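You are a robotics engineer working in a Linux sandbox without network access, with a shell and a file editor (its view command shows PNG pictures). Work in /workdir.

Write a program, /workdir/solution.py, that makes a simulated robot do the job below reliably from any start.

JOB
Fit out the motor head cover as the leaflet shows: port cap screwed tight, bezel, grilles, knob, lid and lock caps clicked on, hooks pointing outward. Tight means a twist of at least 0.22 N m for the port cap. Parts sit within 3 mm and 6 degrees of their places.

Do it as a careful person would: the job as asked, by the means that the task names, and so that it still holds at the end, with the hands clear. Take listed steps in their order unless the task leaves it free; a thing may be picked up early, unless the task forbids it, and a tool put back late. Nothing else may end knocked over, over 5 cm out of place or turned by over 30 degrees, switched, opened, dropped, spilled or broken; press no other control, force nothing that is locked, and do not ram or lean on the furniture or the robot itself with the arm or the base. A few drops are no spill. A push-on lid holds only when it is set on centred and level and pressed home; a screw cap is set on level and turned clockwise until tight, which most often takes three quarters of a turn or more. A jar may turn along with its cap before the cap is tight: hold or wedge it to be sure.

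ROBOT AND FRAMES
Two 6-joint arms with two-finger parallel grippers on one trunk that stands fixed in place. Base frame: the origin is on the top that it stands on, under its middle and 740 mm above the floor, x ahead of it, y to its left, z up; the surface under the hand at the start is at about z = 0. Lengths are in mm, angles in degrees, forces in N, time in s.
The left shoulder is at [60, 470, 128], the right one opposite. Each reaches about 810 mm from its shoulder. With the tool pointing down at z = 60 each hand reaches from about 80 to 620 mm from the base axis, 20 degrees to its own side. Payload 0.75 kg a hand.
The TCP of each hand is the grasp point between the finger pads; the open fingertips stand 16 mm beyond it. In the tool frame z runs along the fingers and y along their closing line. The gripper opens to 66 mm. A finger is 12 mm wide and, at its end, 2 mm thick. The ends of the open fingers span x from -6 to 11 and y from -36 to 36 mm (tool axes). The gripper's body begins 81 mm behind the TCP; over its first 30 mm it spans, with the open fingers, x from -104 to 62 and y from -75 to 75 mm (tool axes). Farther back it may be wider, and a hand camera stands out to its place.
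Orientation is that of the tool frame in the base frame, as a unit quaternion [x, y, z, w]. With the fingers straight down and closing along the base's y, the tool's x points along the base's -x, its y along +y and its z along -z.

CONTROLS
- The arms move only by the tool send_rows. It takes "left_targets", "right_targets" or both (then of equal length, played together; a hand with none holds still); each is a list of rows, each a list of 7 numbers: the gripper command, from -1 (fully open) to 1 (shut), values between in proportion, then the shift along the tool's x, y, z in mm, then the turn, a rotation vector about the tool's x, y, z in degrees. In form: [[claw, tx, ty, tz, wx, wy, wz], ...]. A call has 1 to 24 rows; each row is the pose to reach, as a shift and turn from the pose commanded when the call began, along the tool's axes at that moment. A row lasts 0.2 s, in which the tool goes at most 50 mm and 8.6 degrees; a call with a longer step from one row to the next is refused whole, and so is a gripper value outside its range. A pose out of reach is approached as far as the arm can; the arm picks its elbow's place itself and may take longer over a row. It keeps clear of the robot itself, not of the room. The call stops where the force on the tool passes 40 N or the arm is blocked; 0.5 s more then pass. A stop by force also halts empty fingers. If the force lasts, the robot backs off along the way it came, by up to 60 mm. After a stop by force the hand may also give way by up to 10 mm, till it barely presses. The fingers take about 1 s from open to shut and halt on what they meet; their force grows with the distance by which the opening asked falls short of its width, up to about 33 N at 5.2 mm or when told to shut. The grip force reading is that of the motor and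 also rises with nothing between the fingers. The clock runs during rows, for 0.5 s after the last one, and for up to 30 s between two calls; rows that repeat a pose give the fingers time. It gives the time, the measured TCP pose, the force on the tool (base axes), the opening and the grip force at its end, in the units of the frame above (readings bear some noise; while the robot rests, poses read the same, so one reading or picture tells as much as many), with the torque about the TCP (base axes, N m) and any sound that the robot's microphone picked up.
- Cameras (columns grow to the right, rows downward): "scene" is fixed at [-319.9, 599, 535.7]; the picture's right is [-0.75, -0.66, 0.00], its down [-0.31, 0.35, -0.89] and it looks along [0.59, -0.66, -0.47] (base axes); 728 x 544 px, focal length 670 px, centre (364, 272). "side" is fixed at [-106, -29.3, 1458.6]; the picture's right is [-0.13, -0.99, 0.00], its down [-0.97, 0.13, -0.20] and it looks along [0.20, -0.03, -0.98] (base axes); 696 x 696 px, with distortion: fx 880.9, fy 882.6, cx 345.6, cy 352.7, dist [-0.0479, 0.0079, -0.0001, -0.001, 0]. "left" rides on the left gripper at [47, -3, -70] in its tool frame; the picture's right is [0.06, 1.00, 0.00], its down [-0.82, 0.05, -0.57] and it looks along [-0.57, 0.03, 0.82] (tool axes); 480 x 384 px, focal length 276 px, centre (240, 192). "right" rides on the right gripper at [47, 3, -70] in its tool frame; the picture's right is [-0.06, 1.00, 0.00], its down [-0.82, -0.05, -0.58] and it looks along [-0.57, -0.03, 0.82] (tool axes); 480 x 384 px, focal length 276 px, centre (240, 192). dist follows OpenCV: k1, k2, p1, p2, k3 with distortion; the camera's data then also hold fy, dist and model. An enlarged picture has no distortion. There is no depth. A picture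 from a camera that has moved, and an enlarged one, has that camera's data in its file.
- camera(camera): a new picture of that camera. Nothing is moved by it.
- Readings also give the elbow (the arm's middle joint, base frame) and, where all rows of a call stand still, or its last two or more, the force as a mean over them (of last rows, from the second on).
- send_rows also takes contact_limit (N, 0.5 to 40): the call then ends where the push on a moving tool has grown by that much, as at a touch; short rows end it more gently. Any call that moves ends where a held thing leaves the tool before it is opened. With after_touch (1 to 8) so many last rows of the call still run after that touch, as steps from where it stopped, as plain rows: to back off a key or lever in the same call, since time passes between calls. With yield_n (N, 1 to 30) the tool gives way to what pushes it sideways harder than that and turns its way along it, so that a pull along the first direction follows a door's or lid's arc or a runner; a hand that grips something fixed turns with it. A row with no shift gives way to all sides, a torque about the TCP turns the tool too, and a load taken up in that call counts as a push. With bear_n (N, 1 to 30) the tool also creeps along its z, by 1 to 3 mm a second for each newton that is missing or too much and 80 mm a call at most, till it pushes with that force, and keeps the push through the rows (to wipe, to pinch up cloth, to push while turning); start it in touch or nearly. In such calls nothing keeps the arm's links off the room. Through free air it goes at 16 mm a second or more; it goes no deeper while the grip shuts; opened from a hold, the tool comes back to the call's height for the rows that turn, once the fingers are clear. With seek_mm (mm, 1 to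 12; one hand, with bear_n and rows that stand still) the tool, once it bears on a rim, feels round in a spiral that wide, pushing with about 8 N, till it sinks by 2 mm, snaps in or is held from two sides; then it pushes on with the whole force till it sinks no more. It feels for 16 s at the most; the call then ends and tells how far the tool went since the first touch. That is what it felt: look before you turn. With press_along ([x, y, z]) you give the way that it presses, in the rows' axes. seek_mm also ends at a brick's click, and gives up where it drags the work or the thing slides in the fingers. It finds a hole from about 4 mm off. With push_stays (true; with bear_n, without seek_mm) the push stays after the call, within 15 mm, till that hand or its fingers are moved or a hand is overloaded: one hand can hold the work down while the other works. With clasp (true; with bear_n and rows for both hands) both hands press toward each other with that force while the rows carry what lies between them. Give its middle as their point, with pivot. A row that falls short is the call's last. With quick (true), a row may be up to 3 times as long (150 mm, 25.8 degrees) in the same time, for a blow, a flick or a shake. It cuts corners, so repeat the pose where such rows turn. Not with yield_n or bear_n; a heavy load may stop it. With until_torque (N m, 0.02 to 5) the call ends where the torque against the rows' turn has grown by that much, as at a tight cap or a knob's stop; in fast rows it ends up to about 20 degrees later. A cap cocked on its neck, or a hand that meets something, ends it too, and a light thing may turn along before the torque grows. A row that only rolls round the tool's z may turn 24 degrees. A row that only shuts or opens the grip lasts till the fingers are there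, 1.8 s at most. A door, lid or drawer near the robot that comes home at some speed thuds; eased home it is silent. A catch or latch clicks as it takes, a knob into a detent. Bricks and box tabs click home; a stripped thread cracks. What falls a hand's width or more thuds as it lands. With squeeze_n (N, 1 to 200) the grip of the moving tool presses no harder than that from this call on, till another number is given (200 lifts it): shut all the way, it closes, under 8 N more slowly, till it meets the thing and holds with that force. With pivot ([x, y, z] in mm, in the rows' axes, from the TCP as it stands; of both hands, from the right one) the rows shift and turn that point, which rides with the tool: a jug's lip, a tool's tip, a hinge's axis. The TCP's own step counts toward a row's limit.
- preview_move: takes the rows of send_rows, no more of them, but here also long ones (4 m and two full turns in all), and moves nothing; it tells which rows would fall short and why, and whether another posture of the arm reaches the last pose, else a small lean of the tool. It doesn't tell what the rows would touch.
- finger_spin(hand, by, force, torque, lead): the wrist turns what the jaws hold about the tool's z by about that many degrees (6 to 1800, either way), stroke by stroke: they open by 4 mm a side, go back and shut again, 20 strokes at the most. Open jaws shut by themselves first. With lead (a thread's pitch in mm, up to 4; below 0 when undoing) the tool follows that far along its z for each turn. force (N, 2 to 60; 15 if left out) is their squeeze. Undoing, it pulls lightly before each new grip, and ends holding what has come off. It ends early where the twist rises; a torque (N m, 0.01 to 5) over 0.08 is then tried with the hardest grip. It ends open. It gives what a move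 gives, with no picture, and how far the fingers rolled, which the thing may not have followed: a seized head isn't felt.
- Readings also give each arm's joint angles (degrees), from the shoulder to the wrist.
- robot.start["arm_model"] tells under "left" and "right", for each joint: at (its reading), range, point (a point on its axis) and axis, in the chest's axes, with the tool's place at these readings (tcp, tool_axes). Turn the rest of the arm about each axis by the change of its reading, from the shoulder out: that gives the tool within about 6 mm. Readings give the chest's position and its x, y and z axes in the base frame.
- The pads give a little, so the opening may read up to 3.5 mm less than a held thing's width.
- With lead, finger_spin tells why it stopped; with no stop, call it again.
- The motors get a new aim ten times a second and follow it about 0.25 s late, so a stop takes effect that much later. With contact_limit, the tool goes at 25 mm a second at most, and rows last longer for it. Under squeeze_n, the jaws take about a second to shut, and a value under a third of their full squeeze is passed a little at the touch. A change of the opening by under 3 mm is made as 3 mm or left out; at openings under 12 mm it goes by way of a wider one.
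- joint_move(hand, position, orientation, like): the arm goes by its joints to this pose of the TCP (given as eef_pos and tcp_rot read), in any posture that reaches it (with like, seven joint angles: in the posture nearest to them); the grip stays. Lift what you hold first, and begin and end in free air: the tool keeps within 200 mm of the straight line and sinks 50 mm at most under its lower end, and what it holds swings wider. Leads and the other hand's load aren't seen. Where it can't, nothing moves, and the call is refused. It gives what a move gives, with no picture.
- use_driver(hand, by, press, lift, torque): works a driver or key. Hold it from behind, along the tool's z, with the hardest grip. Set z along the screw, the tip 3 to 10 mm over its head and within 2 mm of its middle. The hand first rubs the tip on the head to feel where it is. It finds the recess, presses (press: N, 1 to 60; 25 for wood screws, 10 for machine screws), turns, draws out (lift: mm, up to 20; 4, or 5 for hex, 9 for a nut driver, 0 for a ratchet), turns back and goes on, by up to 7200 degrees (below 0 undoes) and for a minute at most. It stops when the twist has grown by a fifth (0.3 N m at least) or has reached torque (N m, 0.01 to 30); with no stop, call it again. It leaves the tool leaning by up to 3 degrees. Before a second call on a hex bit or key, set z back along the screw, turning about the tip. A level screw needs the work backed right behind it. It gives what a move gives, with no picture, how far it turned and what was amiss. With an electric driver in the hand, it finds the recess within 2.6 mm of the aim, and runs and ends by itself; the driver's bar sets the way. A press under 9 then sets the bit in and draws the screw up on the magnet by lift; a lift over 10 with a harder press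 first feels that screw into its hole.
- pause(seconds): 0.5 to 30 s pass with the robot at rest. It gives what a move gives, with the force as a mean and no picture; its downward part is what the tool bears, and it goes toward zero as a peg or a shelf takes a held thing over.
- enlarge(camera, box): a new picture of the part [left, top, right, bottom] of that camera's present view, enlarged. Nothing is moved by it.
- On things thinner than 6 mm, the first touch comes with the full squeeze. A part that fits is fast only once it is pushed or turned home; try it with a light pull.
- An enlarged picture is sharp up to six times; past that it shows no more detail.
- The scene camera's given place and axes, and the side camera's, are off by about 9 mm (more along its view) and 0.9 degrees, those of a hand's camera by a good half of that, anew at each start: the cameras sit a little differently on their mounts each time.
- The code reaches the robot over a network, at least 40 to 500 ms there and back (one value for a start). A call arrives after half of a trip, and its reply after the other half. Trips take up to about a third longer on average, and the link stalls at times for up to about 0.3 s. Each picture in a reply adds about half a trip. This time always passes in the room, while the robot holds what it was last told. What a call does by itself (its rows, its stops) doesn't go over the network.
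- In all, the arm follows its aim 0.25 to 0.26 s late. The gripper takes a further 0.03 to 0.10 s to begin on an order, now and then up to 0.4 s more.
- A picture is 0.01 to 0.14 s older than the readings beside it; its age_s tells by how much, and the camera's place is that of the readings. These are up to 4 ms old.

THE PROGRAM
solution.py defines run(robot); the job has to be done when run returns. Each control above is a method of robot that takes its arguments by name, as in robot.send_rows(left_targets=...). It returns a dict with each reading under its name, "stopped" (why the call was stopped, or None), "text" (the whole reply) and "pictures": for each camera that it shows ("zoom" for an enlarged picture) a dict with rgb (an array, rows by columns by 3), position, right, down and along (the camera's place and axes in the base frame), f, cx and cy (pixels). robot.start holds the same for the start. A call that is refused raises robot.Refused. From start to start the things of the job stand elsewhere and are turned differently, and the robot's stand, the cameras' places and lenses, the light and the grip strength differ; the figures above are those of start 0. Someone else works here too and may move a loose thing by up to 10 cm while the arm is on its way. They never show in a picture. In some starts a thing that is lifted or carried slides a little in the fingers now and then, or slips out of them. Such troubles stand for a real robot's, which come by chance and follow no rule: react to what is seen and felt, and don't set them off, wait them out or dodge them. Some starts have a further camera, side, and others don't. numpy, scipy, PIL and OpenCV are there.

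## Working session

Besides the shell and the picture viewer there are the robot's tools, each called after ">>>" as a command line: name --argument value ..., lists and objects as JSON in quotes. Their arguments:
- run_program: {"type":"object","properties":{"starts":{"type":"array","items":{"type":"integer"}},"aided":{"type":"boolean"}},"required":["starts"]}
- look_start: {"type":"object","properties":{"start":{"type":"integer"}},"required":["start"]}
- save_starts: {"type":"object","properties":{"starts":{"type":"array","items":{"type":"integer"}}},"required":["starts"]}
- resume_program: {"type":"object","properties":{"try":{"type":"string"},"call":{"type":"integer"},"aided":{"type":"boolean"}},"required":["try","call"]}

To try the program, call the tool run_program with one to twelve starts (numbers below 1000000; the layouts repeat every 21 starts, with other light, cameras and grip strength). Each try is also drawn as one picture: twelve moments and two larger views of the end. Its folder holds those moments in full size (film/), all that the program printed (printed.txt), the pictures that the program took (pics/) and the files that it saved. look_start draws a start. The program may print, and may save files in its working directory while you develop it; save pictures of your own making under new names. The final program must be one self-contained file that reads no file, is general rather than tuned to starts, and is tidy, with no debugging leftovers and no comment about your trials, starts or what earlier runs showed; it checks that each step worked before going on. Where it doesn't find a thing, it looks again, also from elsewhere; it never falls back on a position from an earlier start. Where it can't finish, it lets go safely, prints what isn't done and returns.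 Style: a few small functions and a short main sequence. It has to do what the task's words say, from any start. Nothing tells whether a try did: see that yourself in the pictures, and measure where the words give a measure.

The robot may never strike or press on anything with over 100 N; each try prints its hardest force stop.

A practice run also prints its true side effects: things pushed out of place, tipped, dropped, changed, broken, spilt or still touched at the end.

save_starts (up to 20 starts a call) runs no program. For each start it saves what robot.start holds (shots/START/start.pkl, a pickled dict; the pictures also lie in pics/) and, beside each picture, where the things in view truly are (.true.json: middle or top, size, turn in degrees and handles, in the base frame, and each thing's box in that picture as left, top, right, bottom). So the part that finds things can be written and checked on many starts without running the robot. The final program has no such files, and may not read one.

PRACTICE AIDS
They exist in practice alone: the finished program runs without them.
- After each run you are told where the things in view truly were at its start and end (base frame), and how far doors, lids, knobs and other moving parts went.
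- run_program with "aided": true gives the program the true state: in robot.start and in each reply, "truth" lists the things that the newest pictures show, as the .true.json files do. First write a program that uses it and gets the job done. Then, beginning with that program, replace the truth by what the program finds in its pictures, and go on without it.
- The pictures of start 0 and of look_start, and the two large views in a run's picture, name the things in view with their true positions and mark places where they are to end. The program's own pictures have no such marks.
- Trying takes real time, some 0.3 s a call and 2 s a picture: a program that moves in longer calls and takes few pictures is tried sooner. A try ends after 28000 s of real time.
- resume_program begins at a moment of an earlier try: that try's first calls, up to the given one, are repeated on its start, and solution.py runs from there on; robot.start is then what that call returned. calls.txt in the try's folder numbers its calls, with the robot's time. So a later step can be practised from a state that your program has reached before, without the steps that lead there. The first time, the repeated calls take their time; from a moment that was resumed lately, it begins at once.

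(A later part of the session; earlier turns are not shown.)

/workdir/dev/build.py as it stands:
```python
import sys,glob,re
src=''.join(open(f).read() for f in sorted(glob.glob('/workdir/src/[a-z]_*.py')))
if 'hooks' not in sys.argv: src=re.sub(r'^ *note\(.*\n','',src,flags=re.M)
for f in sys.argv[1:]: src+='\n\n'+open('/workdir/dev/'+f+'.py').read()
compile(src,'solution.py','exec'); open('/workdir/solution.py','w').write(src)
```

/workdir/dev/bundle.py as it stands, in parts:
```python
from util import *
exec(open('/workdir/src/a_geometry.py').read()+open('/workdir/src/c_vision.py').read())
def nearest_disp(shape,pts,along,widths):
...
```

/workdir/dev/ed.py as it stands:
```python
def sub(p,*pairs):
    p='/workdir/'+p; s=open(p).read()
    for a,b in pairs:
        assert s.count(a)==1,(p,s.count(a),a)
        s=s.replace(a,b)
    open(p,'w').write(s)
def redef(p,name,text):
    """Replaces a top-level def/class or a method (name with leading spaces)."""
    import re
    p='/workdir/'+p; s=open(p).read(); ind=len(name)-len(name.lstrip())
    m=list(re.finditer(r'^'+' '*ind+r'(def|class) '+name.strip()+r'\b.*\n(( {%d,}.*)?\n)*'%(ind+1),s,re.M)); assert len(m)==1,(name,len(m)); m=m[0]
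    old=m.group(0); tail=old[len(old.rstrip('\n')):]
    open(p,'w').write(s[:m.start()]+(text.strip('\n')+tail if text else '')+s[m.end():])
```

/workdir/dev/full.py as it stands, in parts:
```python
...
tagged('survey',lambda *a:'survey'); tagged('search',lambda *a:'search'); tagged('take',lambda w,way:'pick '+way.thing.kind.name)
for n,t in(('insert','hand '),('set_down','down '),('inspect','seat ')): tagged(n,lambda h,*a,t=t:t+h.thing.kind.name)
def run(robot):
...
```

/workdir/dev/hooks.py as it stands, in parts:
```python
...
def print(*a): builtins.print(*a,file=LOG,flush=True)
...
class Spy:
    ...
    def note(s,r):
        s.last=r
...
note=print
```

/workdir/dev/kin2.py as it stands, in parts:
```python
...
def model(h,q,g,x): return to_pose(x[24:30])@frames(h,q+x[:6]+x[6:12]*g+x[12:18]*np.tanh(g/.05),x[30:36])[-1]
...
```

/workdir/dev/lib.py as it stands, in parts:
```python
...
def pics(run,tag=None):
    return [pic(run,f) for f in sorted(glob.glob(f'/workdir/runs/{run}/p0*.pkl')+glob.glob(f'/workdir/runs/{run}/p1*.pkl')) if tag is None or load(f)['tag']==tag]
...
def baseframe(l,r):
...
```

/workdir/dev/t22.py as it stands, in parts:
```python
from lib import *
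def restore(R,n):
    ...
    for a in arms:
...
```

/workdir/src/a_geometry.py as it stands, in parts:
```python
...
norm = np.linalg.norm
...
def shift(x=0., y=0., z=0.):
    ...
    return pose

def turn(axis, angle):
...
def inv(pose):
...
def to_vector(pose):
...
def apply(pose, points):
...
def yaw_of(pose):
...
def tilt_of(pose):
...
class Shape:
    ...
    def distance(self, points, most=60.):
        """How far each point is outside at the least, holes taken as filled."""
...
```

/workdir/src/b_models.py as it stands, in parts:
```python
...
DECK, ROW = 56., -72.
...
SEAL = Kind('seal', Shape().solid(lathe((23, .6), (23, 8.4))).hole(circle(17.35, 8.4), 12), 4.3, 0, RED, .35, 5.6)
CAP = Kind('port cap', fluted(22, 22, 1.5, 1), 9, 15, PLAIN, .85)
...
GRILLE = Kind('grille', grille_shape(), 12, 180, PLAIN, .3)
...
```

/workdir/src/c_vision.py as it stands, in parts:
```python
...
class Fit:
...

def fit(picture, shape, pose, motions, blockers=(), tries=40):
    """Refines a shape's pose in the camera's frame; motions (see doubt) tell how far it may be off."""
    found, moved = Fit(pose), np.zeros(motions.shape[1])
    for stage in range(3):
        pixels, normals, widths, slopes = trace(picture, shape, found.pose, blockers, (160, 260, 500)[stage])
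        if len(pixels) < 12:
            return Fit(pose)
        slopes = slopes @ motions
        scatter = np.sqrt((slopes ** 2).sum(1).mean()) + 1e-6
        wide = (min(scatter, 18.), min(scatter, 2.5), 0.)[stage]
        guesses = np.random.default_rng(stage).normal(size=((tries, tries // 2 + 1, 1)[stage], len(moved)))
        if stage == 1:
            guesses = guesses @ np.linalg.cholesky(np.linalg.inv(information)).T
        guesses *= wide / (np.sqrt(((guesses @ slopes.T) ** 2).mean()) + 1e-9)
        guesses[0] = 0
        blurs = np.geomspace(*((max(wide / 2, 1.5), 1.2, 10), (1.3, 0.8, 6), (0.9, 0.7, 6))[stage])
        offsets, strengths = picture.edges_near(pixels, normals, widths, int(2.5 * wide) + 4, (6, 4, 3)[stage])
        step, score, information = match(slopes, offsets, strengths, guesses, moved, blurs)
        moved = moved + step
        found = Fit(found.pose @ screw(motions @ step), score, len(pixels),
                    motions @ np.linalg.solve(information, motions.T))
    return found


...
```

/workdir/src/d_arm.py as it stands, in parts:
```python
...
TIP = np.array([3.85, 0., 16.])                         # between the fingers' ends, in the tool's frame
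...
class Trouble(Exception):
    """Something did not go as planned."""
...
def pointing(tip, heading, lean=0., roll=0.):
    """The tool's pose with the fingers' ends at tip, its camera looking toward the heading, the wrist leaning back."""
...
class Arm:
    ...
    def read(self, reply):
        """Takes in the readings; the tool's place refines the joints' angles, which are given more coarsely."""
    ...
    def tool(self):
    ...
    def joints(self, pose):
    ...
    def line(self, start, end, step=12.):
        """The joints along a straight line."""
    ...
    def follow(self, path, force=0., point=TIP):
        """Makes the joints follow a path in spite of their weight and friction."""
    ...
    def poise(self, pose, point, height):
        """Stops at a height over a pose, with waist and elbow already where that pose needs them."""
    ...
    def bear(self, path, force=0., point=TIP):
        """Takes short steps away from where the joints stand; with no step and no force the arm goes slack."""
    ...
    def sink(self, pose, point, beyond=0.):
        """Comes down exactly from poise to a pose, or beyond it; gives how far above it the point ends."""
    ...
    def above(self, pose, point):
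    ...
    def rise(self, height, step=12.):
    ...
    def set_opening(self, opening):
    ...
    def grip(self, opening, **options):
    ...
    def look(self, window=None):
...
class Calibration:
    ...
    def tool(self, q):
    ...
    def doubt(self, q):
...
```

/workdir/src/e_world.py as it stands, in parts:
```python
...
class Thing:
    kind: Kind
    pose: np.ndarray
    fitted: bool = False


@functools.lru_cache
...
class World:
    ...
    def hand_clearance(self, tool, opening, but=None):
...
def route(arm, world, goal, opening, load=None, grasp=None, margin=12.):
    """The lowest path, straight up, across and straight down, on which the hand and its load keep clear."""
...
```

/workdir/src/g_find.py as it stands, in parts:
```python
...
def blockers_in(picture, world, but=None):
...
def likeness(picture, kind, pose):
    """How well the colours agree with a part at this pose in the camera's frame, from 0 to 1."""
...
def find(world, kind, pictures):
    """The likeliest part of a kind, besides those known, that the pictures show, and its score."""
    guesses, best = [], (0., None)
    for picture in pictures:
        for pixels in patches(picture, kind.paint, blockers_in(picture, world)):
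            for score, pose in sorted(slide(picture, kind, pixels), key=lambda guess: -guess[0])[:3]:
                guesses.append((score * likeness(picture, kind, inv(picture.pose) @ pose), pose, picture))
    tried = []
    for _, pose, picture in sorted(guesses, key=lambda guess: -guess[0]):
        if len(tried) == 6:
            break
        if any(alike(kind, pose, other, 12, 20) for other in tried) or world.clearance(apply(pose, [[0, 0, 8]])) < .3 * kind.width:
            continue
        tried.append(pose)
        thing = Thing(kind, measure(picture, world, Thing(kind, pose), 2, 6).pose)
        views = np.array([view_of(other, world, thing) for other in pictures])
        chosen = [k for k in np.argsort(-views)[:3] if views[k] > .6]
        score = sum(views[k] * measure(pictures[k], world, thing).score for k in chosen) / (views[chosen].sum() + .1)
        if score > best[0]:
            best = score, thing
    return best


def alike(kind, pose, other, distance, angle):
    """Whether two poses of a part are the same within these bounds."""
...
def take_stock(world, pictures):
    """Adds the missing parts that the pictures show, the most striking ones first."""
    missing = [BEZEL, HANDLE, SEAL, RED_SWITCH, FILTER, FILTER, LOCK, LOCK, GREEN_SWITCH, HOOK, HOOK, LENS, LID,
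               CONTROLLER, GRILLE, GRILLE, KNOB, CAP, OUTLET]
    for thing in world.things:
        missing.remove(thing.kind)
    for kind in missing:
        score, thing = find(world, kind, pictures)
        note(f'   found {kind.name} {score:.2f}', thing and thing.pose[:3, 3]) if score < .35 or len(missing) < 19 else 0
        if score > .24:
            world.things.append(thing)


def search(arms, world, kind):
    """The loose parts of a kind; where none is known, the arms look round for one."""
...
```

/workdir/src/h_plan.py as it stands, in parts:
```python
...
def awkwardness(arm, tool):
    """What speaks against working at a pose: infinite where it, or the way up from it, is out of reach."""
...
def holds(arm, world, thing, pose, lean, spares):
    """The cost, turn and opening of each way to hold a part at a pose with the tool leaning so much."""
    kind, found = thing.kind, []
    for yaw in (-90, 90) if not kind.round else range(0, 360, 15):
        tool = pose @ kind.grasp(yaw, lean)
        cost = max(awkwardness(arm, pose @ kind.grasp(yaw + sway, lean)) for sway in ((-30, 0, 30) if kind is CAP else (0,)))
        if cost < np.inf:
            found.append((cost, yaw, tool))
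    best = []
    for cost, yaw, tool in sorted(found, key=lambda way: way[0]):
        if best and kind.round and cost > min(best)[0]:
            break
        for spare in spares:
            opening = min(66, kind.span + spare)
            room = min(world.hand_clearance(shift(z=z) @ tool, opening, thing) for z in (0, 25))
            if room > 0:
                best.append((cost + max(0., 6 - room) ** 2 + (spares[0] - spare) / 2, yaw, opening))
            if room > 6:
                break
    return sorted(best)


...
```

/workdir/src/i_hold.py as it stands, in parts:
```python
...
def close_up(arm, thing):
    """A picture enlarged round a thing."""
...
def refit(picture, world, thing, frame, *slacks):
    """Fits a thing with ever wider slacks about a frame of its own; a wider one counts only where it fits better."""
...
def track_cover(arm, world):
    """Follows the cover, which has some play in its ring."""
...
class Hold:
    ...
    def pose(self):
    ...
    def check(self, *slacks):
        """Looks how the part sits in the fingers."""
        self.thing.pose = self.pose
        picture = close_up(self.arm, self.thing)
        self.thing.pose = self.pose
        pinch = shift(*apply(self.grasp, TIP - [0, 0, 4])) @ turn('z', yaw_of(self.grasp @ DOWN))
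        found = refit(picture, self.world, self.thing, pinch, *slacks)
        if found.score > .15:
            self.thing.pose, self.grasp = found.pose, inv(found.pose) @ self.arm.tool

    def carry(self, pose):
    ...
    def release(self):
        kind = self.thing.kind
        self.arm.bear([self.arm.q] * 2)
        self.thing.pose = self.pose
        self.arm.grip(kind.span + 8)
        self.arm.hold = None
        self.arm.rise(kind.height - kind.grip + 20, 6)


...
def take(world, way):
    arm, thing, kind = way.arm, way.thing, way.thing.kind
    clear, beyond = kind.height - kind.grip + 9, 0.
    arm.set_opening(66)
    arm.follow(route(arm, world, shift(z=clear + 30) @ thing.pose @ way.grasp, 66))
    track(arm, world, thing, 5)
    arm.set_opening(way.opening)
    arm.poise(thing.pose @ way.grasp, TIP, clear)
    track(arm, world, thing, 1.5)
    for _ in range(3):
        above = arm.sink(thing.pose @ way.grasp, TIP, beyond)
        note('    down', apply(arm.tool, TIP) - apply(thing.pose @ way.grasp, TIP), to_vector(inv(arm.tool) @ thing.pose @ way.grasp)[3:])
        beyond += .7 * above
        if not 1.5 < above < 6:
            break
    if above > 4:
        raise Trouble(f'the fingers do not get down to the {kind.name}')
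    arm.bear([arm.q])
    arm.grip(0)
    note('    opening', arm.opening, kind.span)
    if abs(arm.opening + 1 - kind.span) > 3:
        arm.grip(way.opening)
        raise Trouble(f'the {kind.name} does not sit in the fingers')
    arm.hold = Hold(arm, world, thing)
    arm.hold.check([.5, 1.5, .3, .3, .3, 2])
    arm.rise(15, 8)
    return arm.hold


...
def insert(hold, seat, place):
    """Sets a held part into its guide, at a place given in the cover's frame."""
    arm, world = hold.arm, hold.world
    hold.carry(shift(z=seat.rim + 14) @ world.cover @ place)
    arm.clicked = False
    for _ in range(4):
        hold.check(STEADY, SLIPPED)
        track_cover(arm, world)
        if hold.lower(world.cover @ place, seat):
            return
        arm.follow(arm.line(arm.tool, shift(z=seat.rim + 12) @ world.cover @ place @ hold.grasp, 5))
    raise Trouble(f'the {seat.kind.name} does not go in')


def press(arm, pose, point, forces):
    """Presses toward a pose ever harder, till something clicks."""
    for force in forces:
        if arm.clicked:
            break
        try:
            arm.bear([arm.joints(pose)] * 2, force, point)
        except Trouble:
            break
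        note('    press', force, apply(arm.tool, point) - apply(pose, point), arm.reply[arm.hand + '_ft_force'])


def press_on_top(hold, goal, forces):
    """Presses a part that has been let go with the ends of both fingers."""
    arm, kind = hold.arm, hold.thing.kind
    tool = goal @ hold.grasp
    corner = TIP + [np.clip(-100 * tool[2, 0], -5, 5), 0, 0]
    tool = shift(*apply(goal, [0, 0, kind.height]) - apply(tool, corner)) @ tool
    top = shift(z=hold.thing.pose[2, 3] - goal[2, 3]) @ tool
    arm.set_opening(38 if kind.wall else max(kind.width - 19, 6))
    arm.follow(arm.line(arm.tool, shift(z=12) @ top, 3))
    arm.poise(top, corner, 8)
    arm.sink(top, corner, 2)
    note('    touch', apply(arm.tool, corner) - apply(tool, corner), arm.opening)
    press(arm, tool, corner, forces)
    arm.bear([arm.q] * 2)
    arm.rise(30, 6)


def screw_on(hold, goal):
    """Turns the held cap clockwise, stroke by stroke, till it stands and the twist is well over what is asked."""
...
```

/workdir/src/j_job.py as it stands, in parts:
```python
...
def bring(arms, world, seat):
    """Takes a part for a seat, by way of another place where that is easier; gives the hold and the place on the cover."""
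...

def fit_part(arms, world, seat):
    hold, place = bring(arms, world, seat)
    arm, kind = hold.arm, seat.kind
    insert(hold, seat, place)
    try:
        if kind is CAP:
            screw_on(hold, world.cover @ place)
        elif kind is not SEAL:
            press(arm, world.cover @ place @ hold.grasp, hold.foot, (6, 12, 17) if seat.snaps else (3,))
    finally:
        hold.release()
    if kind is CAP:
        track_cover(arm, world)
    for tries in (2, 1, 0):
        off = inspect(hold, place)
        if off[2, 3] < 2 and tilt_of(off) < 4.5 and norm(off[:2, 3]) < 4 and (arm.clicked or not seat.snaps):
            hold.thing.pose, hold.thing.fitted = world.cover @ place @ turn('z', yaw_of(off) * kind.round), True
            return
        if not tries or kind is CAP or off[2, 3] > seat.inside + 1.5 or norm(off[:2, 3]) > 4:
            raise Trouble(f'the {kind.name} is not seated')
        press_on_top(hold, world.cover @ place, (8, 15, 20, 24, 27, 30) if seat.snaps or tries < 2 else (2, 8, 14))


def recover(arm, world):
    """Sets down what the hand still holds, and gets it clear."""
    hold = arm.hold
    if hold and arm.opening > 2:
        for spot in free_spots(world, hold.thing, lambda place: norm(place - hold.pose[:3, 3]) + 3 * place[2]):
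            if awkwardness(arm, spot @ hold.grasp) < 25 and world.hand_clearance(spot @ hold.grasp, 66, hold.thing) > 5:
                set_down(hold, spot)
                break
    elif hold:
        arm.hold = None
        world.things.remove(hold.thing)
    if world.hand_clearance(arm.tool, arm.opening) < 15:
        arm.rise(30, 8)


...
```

View /workdir/pics/m.png

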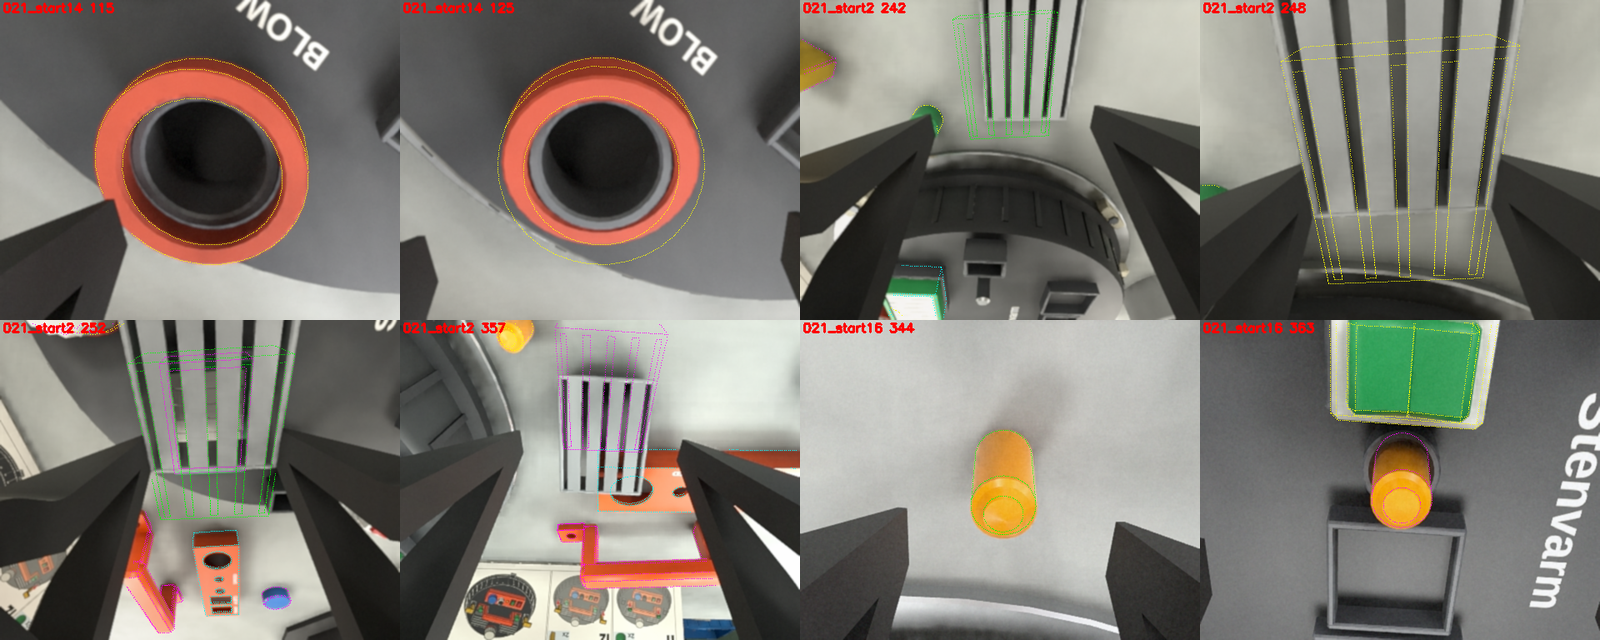

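```bash
cd /workdir/dev && cat > ta.py <<'E'
from t22 import *
import re,collections
for R in('021_start14','021_start4','021_start3'):
    P=pics(R,'seat seal')
    for p,nx in zip(P,P[1:]):
        T=[T for k,T,_ in nx.things if k=='seal'][0]; tool=p.pose@inv(p.mount); print(R,p.n,'tool x.z %.2f'%tool[2,0],'height slope along tool x,y',-T[:2,2]@tool[:2,:2],T[2,3])
arms,w,p=restore('021_2',242); B=baseframe(*(a.model.base for a in arms))
print([(t['centre'],t['yaw']) for t in p.truth if 'grille' in t['name']],[(inv(B)@t.pose)[:3,3] for t in w.things if t.kind is GRILLE])
D=collections.defaultdict(list)
for f in glob.glob('/workdir/runs/015*/log.txt')+glob.glob('/workdir/runs/021*/log.txt'):
    for b in open(f).read().split('\n== ')[1:]:
        m=re.search(r'track ([\d.]+) \[([^\]]*)\]',b)
        if m: v=np.array(m[2].split(),float); D[b[:4]].append('%d%s'%(100*float(m[1]),'(%d)'%norm(v[:2]) if norm(v[:2])>3 else ''))
for k,v in D.items(): print(k,*sorted(v))
E
python3 ta.py
```

```text
021_start14 115 tool x.z -0.02 height slope along tool x,y [0.01 0.  ] 74.37934875865304
021_start14 125 tool x.z -0.03 height slope along tool x,y [0.23 0.  ] 68.97351181979477
021_start4 137 tool x.z -0.37 height slope along tool x,y [0.03 0.01] 74.39984590744378
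021_start4 147 tool x.z -0.39 height slope along tool x,y [ 0.28 -0.02] 70.10988016383838
021_start4 160 tool x.z -0.38 height slope along tool x,y [-0.    0.01] 74.16612245287047
021_start4 200 tool x.z -0.17 height slope along tool x,y [ 0.01 -0.  ] 74.16068213093365
021_start4 210 tool x.z -0.19 height slope along tool x,y [0.16 0.  ] 68.33678268646342
021_start3 114 tool x.z 0.34 height slope along tool x,y [0.01 0.03] 73.06521010589063
[([222.0, -283.0, 12.0], -85.0)] [array([ 205.98, -403.14,    0.31]), array([ 230.81, -273.12,   -0.13])]
seal 0(3) 0(4) 56 68 68 69 70 71 71 73 73 76 76 77 81
port 37 44 44 45 45 47 49 51 51 52 54
filt 0 0(14) 0(18) 50 52 53 54 54 54 56 56 57 57 59 61 61 62 62 63 63 64 65
gril 23(4) 24(20) 25 27(4) 34 35 35(17) 37 42 53 54 60 61 65 65 66 67 67 69 70 71 71 71 71 74(10) 75 75 76 79
red  40 40 40 42 42 42 43 44 46
gree 35 35 37 39 41 43 45 47 49
lens 44 51 52 53(3) 53(4) 54(3) 54(3) 54(4) 56 56 56 57 60 65 66 67 67 67 68 68(3) 69 71 71 73
cont 43 48 49 49 52 53
outl 31 31 34 36 40 40
beze 60 64 71 72 76
knob 38 43 45 47 48 50
lid  49 57 59 63 64 67
hand 60 70(10) 73 73 79 81(6)
lock 50 50 50 54 55 56 56 56 60 61 62 62
hook 37 38(3) 39 43 43 44 45 46 46 49 49 50
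```

```bash
cd /workdir/dev && for s in 2 3 5 16; do grep -c turn ../runs/021_start$s/log.txt; grep turn ../runs/021_start$s/log.txt | tail -2| sed 's/  */ /g'; done; grep -h "SEAT" ../runs/021*/log.txt | grep -v "lens\|seal" | sed 's/  */ /g' | sort | awk 'NR%2'; cat > /tmp/e4.py <<'E'
from ed import *
P='src/c_vision.py'
sub(P,('''def fit(picture, shape, pose, motions, blockers=(), tries=40):
    """Refines a shape's pose in the camera's frame; motions (see doubt) tell how far it may be off."""
''','''def fit(picture, shape, pose, motions, blockers=(), tries=40, swell=0.):
    """Refines a shape's pose in the camera's frame; motions (see doubt) tell how far it may be off.

    Blur may make it look larger or smaller by the share swell, which is not taken for a change of distance.
    """
    motions = np.c_[motions, np.r_[swell * inv(pose)[:3, 3], 0, 0, 0]]
'''),('''                    motions @ np.linalg.solve(information, motions.T))
''','''                    motions @ np.linalg.solve(information, motions.T))
    found.pose = found.pose @ shift(*-moved[-1] * motions[:3, -1])
'''))
sub(P,("np.r_[swell * inv(pose)[:3, 3], 0, 0, 0]]","np.r_[nearer, 0, 0, 0]]"),("tries=40, swell=0.):","tries=40, nearer=(0, 0, 0)):"),
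("Blur may make it look larger or smaller by the share swell, which is not taken for a change of distance.","Blur may make it seem nearer than it is, or farther, by about the shift given."))
P='src/g_find.py'
redef(P,'measure','''
def measure(picture, world, thing, slack, frame=np.eye(4), guess=None):
    """Fits a thing with a slack about a frame of its own; the pose is in the world and the score includes the colours."""
    kind, pose = thing.kind, inv(picture.pose) @ (thing.pose if guess is None else guess)
    nearer = (inv(pose)[:3, 3] - [0, 0, kind.height * .7]) * .15 / kind.radius
    found = fit(picture, kind.shape, pose, doubt(slack, frame), blockers_in(picture, world, thing), 60, nearer)
    found.score *= likeness(picture, kind, found.pose)
    found.pose = picture.pose @ found.pose
    return found


def lying(distance, angle):
    """The slack of a thing that stays on what it stands on."""
    return [distance, distance, .7, .2, .2, angle]
''')
sub(P,("Thing(kind, pose), 2, 6)","Thing(kind, pose), lying(2, 6))"),("measure(pictures[k], world, thing).score","measure(pictures[k], world, thing, lying(4, 3)).score"),
('''        score = sum(views[k]''','''        thing.score = sum(views[k]'''),('''        if score > best[0]:
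            best = score, thing
''','''        best = max(best, thing, key=lambda thing: thing.score)
'''),("guesses, best = [], (0., None)","guesses, best = [], Thing(kind, np.eye(4))"),(", that the pictures show, and its score.",", that the pictures show."),
("score, thing = find(world, kind, pictures)","thing = find(world, kind, pictures)"),("{score:.2f}', thing and thing.pose[:3, 3]) if score <","{thing.score:.2f}', thing.pose[:3, 3]) if thing.score <"),("if score > .24","if thing.score > .24"))
sub('src/e_world.py',("    fitted: bool = False\n","    fitted: bool = False\n    score: float = 0.       # how well it matched when it was found\n"))
P='src/i_hold.py'
redef(P,'refit','''
def best_of(*fits):
    """The first of some fits, unless a later one is clearly better."""
    note('    fits', *['%.2f' % found.score for found in fits], to_vector(inv(fits[0].pose) @ fits[-1].pose))
    return functools.reduce(lambda best, other: other if other.score > 1.2 * best.score else best, fits)
''')
sub(P,("found = refit(picture, self.world, self.thing, pinch, *slacks)","found = best_of(*(measure(picture, self.world, self.thing, slack, pinch) for slack in slacks))\n        note(f'   [{picture.n}] held', to_vector(inv(self.pose @ pinch) @ found.pose @ pinch))"),
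("        self.arm.rise(kind.height - kind.grip + 20, 6)","        lift_clear(self.arm, self.world, kind.height - kind.grip + 20)"),
("    arm.rise(15, 8)\n",""),
('''    track(arm, world, thing, 5)
''','''    track(arm, world, thing)
'''),('''    track(arm, world, thing, 1.5)
''','''    found = measure(close_up(arm, thing), world, thing, lying(1.5, 2))
    note(f'   [{arm.robot.n}] near {found.score:.2f}', to_vector(inv(thing.pose) @ found.pose), 'z %.1f' % found.pose[2, 3])
    confirm(world, thing, found)
'''),('''    hold.carry(shift(z=seat.rim + 14)''','''    if seat.kind is CAP and alike(CAP, hold.pose, world.cover @ place, seat.inside - 2, 8):
        return
    hold.carry(shift(z=seat.rim + 14)'''))
redef(P,'track','''
def lift_clear(arm, world, height):
    """Raises the hand by a height, or by more where it needs that to open wide, and opens it."""
    while height < 90 and world.hand_clearance(shift(z=height) @ arm.tool, 66) < 8:
        height += 10
    arm.follow(arm.line(arm.tool, shift(z=height) @ arm.tool, 6))
    arm.grip(66)


def confirm(world, thing, found):
    """Takes over a fit of a thing, or forgets the thing if it isn't there."""
    if found.score < np.clip(.65 * thing.score, .18, .4):
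        world.things.remove(thing)
        raise Trouble(f'the {thing.kind.name} is not where it was')
    thing.pose = found.pose


def track(arm, world, thing):
    """Brings the pose of a loose thing up to date."""
    picture, before, found = arm.look(), thing.pose, Fit(thing.pose)
    for _ in range(3):
        guesses = [found.pose @ shift(x, y) for x in (0, -11, 11) for y in (0, -11, 11)]
        found = max((measure(picture, world, thing, lying(3, 6), guess=guess) for guess in guesses), key=lambda fit: fit.score)
        if norm((found.pose - guesses[0])[:3, 3]) < 5:
            break
    note(f'   [{picture.n}] track {found.score:.2f}/{thing.score:.2f}', to_vector(inv(thing.pose) @ found.pose), 'z %.1f' % found.pose[2, 3])
    confirm(world, thing, found)
    if not alike(thing.kind, before, thing.pose, 7, 12):
        raise Trouble(f'the {thing.kind.name} has moved')
''')
redef(P,'press','''
def press(arm, pose, point, forces):
    """Presses toward a pose ever harder, till something clicks; gives how far above it the point ends."""
    for force in forces:
        if arm.clicked:
            break
        try:
            arm.bear([arm.joints(pose)] * 2, force, point)
        except Trouble:
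            break
        note('    press', force, apply(arm.tool, point) - apply(pose, point), arm.reply[arm.hand + '_ft_force'])
    return arm.above(pose, point)
''')
redef(P,'press_on_top','''
def press_on_top(arm, world, thing, goal, forces):
    """Presses a part with the ends of both fingers, one of them on its high side if it leans."""
    kind, ways = thing.kind, []
    opening = 38 if kind.wall else max(kind.width - 19, 4)
    for heading, lean in itertools.product(range(0, 360, 15) if kind.round else (-90, 90), range(0, 41, 5)):
        corner = np.array([7 if lean else 1.5, 0, TIP[2]])
        tool = goal @ pointing([0, 0, kind.height], heading, lean) @ shift(*TIP - corner)
        cost = awkwardness(arm, tool) + lean ** 2 / 40 + 200 * abs(thing.pose[:2, 2] @ tool[:2, 0])
        if cost < np.inf:
            ways.append((cost + 3 * max(0., 4 - world.hand_clearance(tool, opening, thing)) ** 2, tool, corner))
    if not ways:
        raise Trouble(f'the top of the {kind.name} is out of reach')
    _, tool, corner = min(ways, key=lambda way: way[0])
    top = shift(z=max(0., apply(thing.pose, kind.shape.corners)[:, 2].max() - goal[2, 3] - kind.height)) @ tool
    arm.set_opening(opening)
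    arm.follow(route(arm, world, shift(z=18) @ top, 66))
    arm.poise(top, corner, 8)
    arm.sink(top, corner, 3)
    note('    touch', apply(arm.tool, corner) - apply(tool, corner), arm.opening, 'lean %.0f' % (180 - tilt_of(tool)), thing.pose[:2, 2] @ tool[:2, :2])
    height = press(arm, tool, corner, forces)
    arm.bear([arm.q] * 2)
    lift_clear(arm, world, 25)
    return height
''')
redef('src/d_arm.py','    rise','')
sub('src/h_plan.py',("((-30, 0, 30) if kind is CAP else (0,))","((-35, 0, 35) if kind in (SEAL, CAP) and pose[2, 3] > DECK + 5 else (0,))"))
P='src/j_job.py'
redef(P,'inspect','''
def inspect(arm, world, thing, goal):
    """Looks where a part that has been let go is; gives its pose relative to its goal."""
    picture = close_up(arm, thing)
    found = best_of(measure(picture, world, thing, [1, 1, 1, .7, .7, 6 if thing.kind.round else 1], guess=goal),
                    measure(picture, world, thing, [2, 2, 4, 5, 5, 6]))
    note(f'   [{picture.n}] SEAT', thing.kind.name, arm.clicked, to_vector(inv(goal) @ found.pose))
    thing.score = 0.
    confirm(world, thing, found)
    return inv(goal) @ found.pose
''')
redef(P,'fit_part','''
def fit_part(arms, world, seat):
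    hold, place = bring(arms, world, seat)
    insert(hold, seat, place)
    arm, thing, goal, felt = hold.arm, hold.thing, world.cover @ place, np.inf
    try:
        if seat.kind is CAP:
            screw_on(hold, goal)
        elif seat.kind is not SEAL:
            felt = press(arm, goal @ hold.grasp, hold.foot, (6, 12, 17) if seat.snaps else (3,))
    finally:
        hold.release()
    for presses in range(6 if seat.kind is SEAL else 3)[::-1]:
        if seat.kind in (SEAL, CAP):
            track_cover(arm, world)
        goal = world.cover @ place
        off = inspect(arm, world, thing, goal)
        centred, level, low = norm(off[:2, 3]) < 4, tilt_of(off) < 4.5, off[2, 3] < (4 if felt < 1.5 else 2)
        if centred and level and low and (arm.clicked or not seat.snaps):
            thing.pose, thing.fitted = goal @ turn('z', yaw_of(off) * seat.kind.round), True
            return
        if not (presses and centred) or seat.kind is CAP or off[2, 3] > seat.inside + 1.5:
            raise Trouble(f'the {seat.kind.name} is not seated')
        hard = seat.snaps or seat.kind is SEAL and level and off[2, 3] < 12
        felt = press_on_top(arm, world, thing, goal, (8, 15, 20, 24, 27, 30) if hard else (2, 8, 14))
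''')
sub(P,('''    if world.hand_clearance(arm.tool, arm.opening) < 15:
        arm.rise(30, 8)''','''    if world.hand_clearance(arm.tool, 66) < 15:
        lift_clear(arm, world, 25)'''))
E
PYTHONPATH=.:$PYTHONPATH python3 /tmp/e4.py; sed -i "s/('set_down','down '),('inspect','seat ')): tagged(n,lambda h,\*a,t=t:t+h.thing.kind.name)/('set_down','down ')): tagged(n,lambda h,*a,t=t:t+h.thing.kind.name)\ntagged('inspect',lambda a,w,t,g:'seat '+t.kind.name)/" full.py; cat t8.py
```

```text
37
 turn 29 [ 0.41 0.12 1.9 -0. 0.2 -0.47] [0.23, 0.07, 0.1] [2.4, 3.3, 9.2]
 turn 33 [ 0.22 0.09 2.28 0.09 0.05 -1.34] [0.01, 0.07, 0.61] [3.2, 3.0, 8.1]
38
 turn 17 [ 1.53 0.51 2.73 -0.11 0.52 -0.04] [0.14, -0.41, 0.12] [-7.3, 6.6, 2.1]
 turn 21 [ 0.85 0.36 3.31 0.31 0.23 -1.34] [0.04, -0.2, 0.55] [-8.7, 5.8, 1.5]
39
 turn 25 [-0.96 -1.42 4.87 0.22 0.28 -0.2 ] [0.26, 0.06, 0.17] [-7.2, -10.2, -0.1]
 turn 29 [-0.09 -1.11 4.89 0.55 -0.3 -1.39] [-0.21, 0.06, 0.57] [-6.2, -9.9, 0.3]
39
 turn 25 [-0.11 -0.92 3.54 0.1 -0.02 -0.34] [-0.02, 0.05, 0.11] [-4.6, -6.6, 0.3]
 turn 29 [ 2.24 -0.53 3.32 0.77 0. -1.5 ] [0.15, 0.03, 0.74] [-8.8, -11.5, -0.7]
 SEAT filter False [ 0. -0.92 0.25 0.12 0.17 -0.18]
 SEAT filter False [ 0.55 -0.04 0.32 0.14 -0.04 -0.11]
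 SEAT filter False [-0.02 0.55 -0.04 0.21 0.09 -0.14]
 SEAT filter False [-0.29 0.23 0.19 0.31 -0.01 0.04]
 SEAT green switch False [ 0.63 -0.5 0.29 -0.21 0.07 0.03]
 SEAT green switch False [-0.4 0.53 0.39 0.06 -0.26 -0. ]
 SEAT grille True [ 0.23 -0.39 0.65 0.11 -0.12 -0.1 ]
 SEAT grille True [ 0.27 -0.52 0.16 0.43 -0.31 0.06]
 SEAT grille True [-0.31 0.38 -0.03 -0.2 0.07 0.09]
 SEAT port cap False [ 0.1 -0.23 0.11 0.28 -0.12 -5.46]
 SEAT port cap False [-0.07 0.03 0.11 -0.21 -0.16 -5.71]
 SEAT red switch False [ 0.33 -0.07 0.09 -0.4 -0.02 0.17]
 SEAT red switch False [-0.81 -0.02 0.4 0.46 0.12 0.06]
from lib import *
ORDER=(BEZEL,HANDLE,SEAL,RED_SWITCH,FILTER,FILTER,LOCK,LOCK,GREEN_SWITCH,HOOK,HOOK,LENS,LID,CONTROLLER,GRILLE,GRILLE,KNOB,CAP,OUTLET)
for s in map(int,sys.argv[1:]):
    P,M,w,B=scene(f'011_start{s}'); t=time.time()
    w.fixtures['leaflet']=LEAFLET,find_leaflet([p for p in P if p.tag=='leaf'])
    TR=[(NAMES[t['name']],B@truthpose(t)) for t in truth(s)]; S=[p for p in P if p.tag in('survey','leaf')]; out=[]
    for k in ORDER:
        sc,th=find(w,k,S)
        if th is None: out.append(k.name+' NONE'); continue
        d,kk,T=min(((norm(T[:2,3]-th.pose[:2,3]),k,T) for k,T in TR),key=lambda x:x[0])
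        ok=kk is k and alike(k,T,th.pose,15,8) or k in(LOCK,GRILLE) and d>25
        out.append('%.2f'%sc+('' if ok else f'({k.name} BAD {kk.name} {d:.0f})')); w.things.append(th)
    print(s,*out,'%.0fs'%(time.time()-t)); pickle.dump([(t.kind.name,t.pose) for t in w.things],open(f'/workdir/runs/011_start{s}/found.pkl','wb'))
```

```bash
cd /workdir && wc -l src/*.py && python3 dev/build.py hooks full && python3 -c "import ast;ast.parse(open('solution.py').read())"
```

```text
  189 src/a_geometry.py
  132 src/b_models.py
  153 src/c_vision.py
  228 src/d_arm.py
   85 src/e_world.py
  123 src/f_calibrate.py
  180 src/g_find.py
  111 src/h_plan.py
  244 src/i_hold.py
  106 src/j_job.py
 1551 total
```

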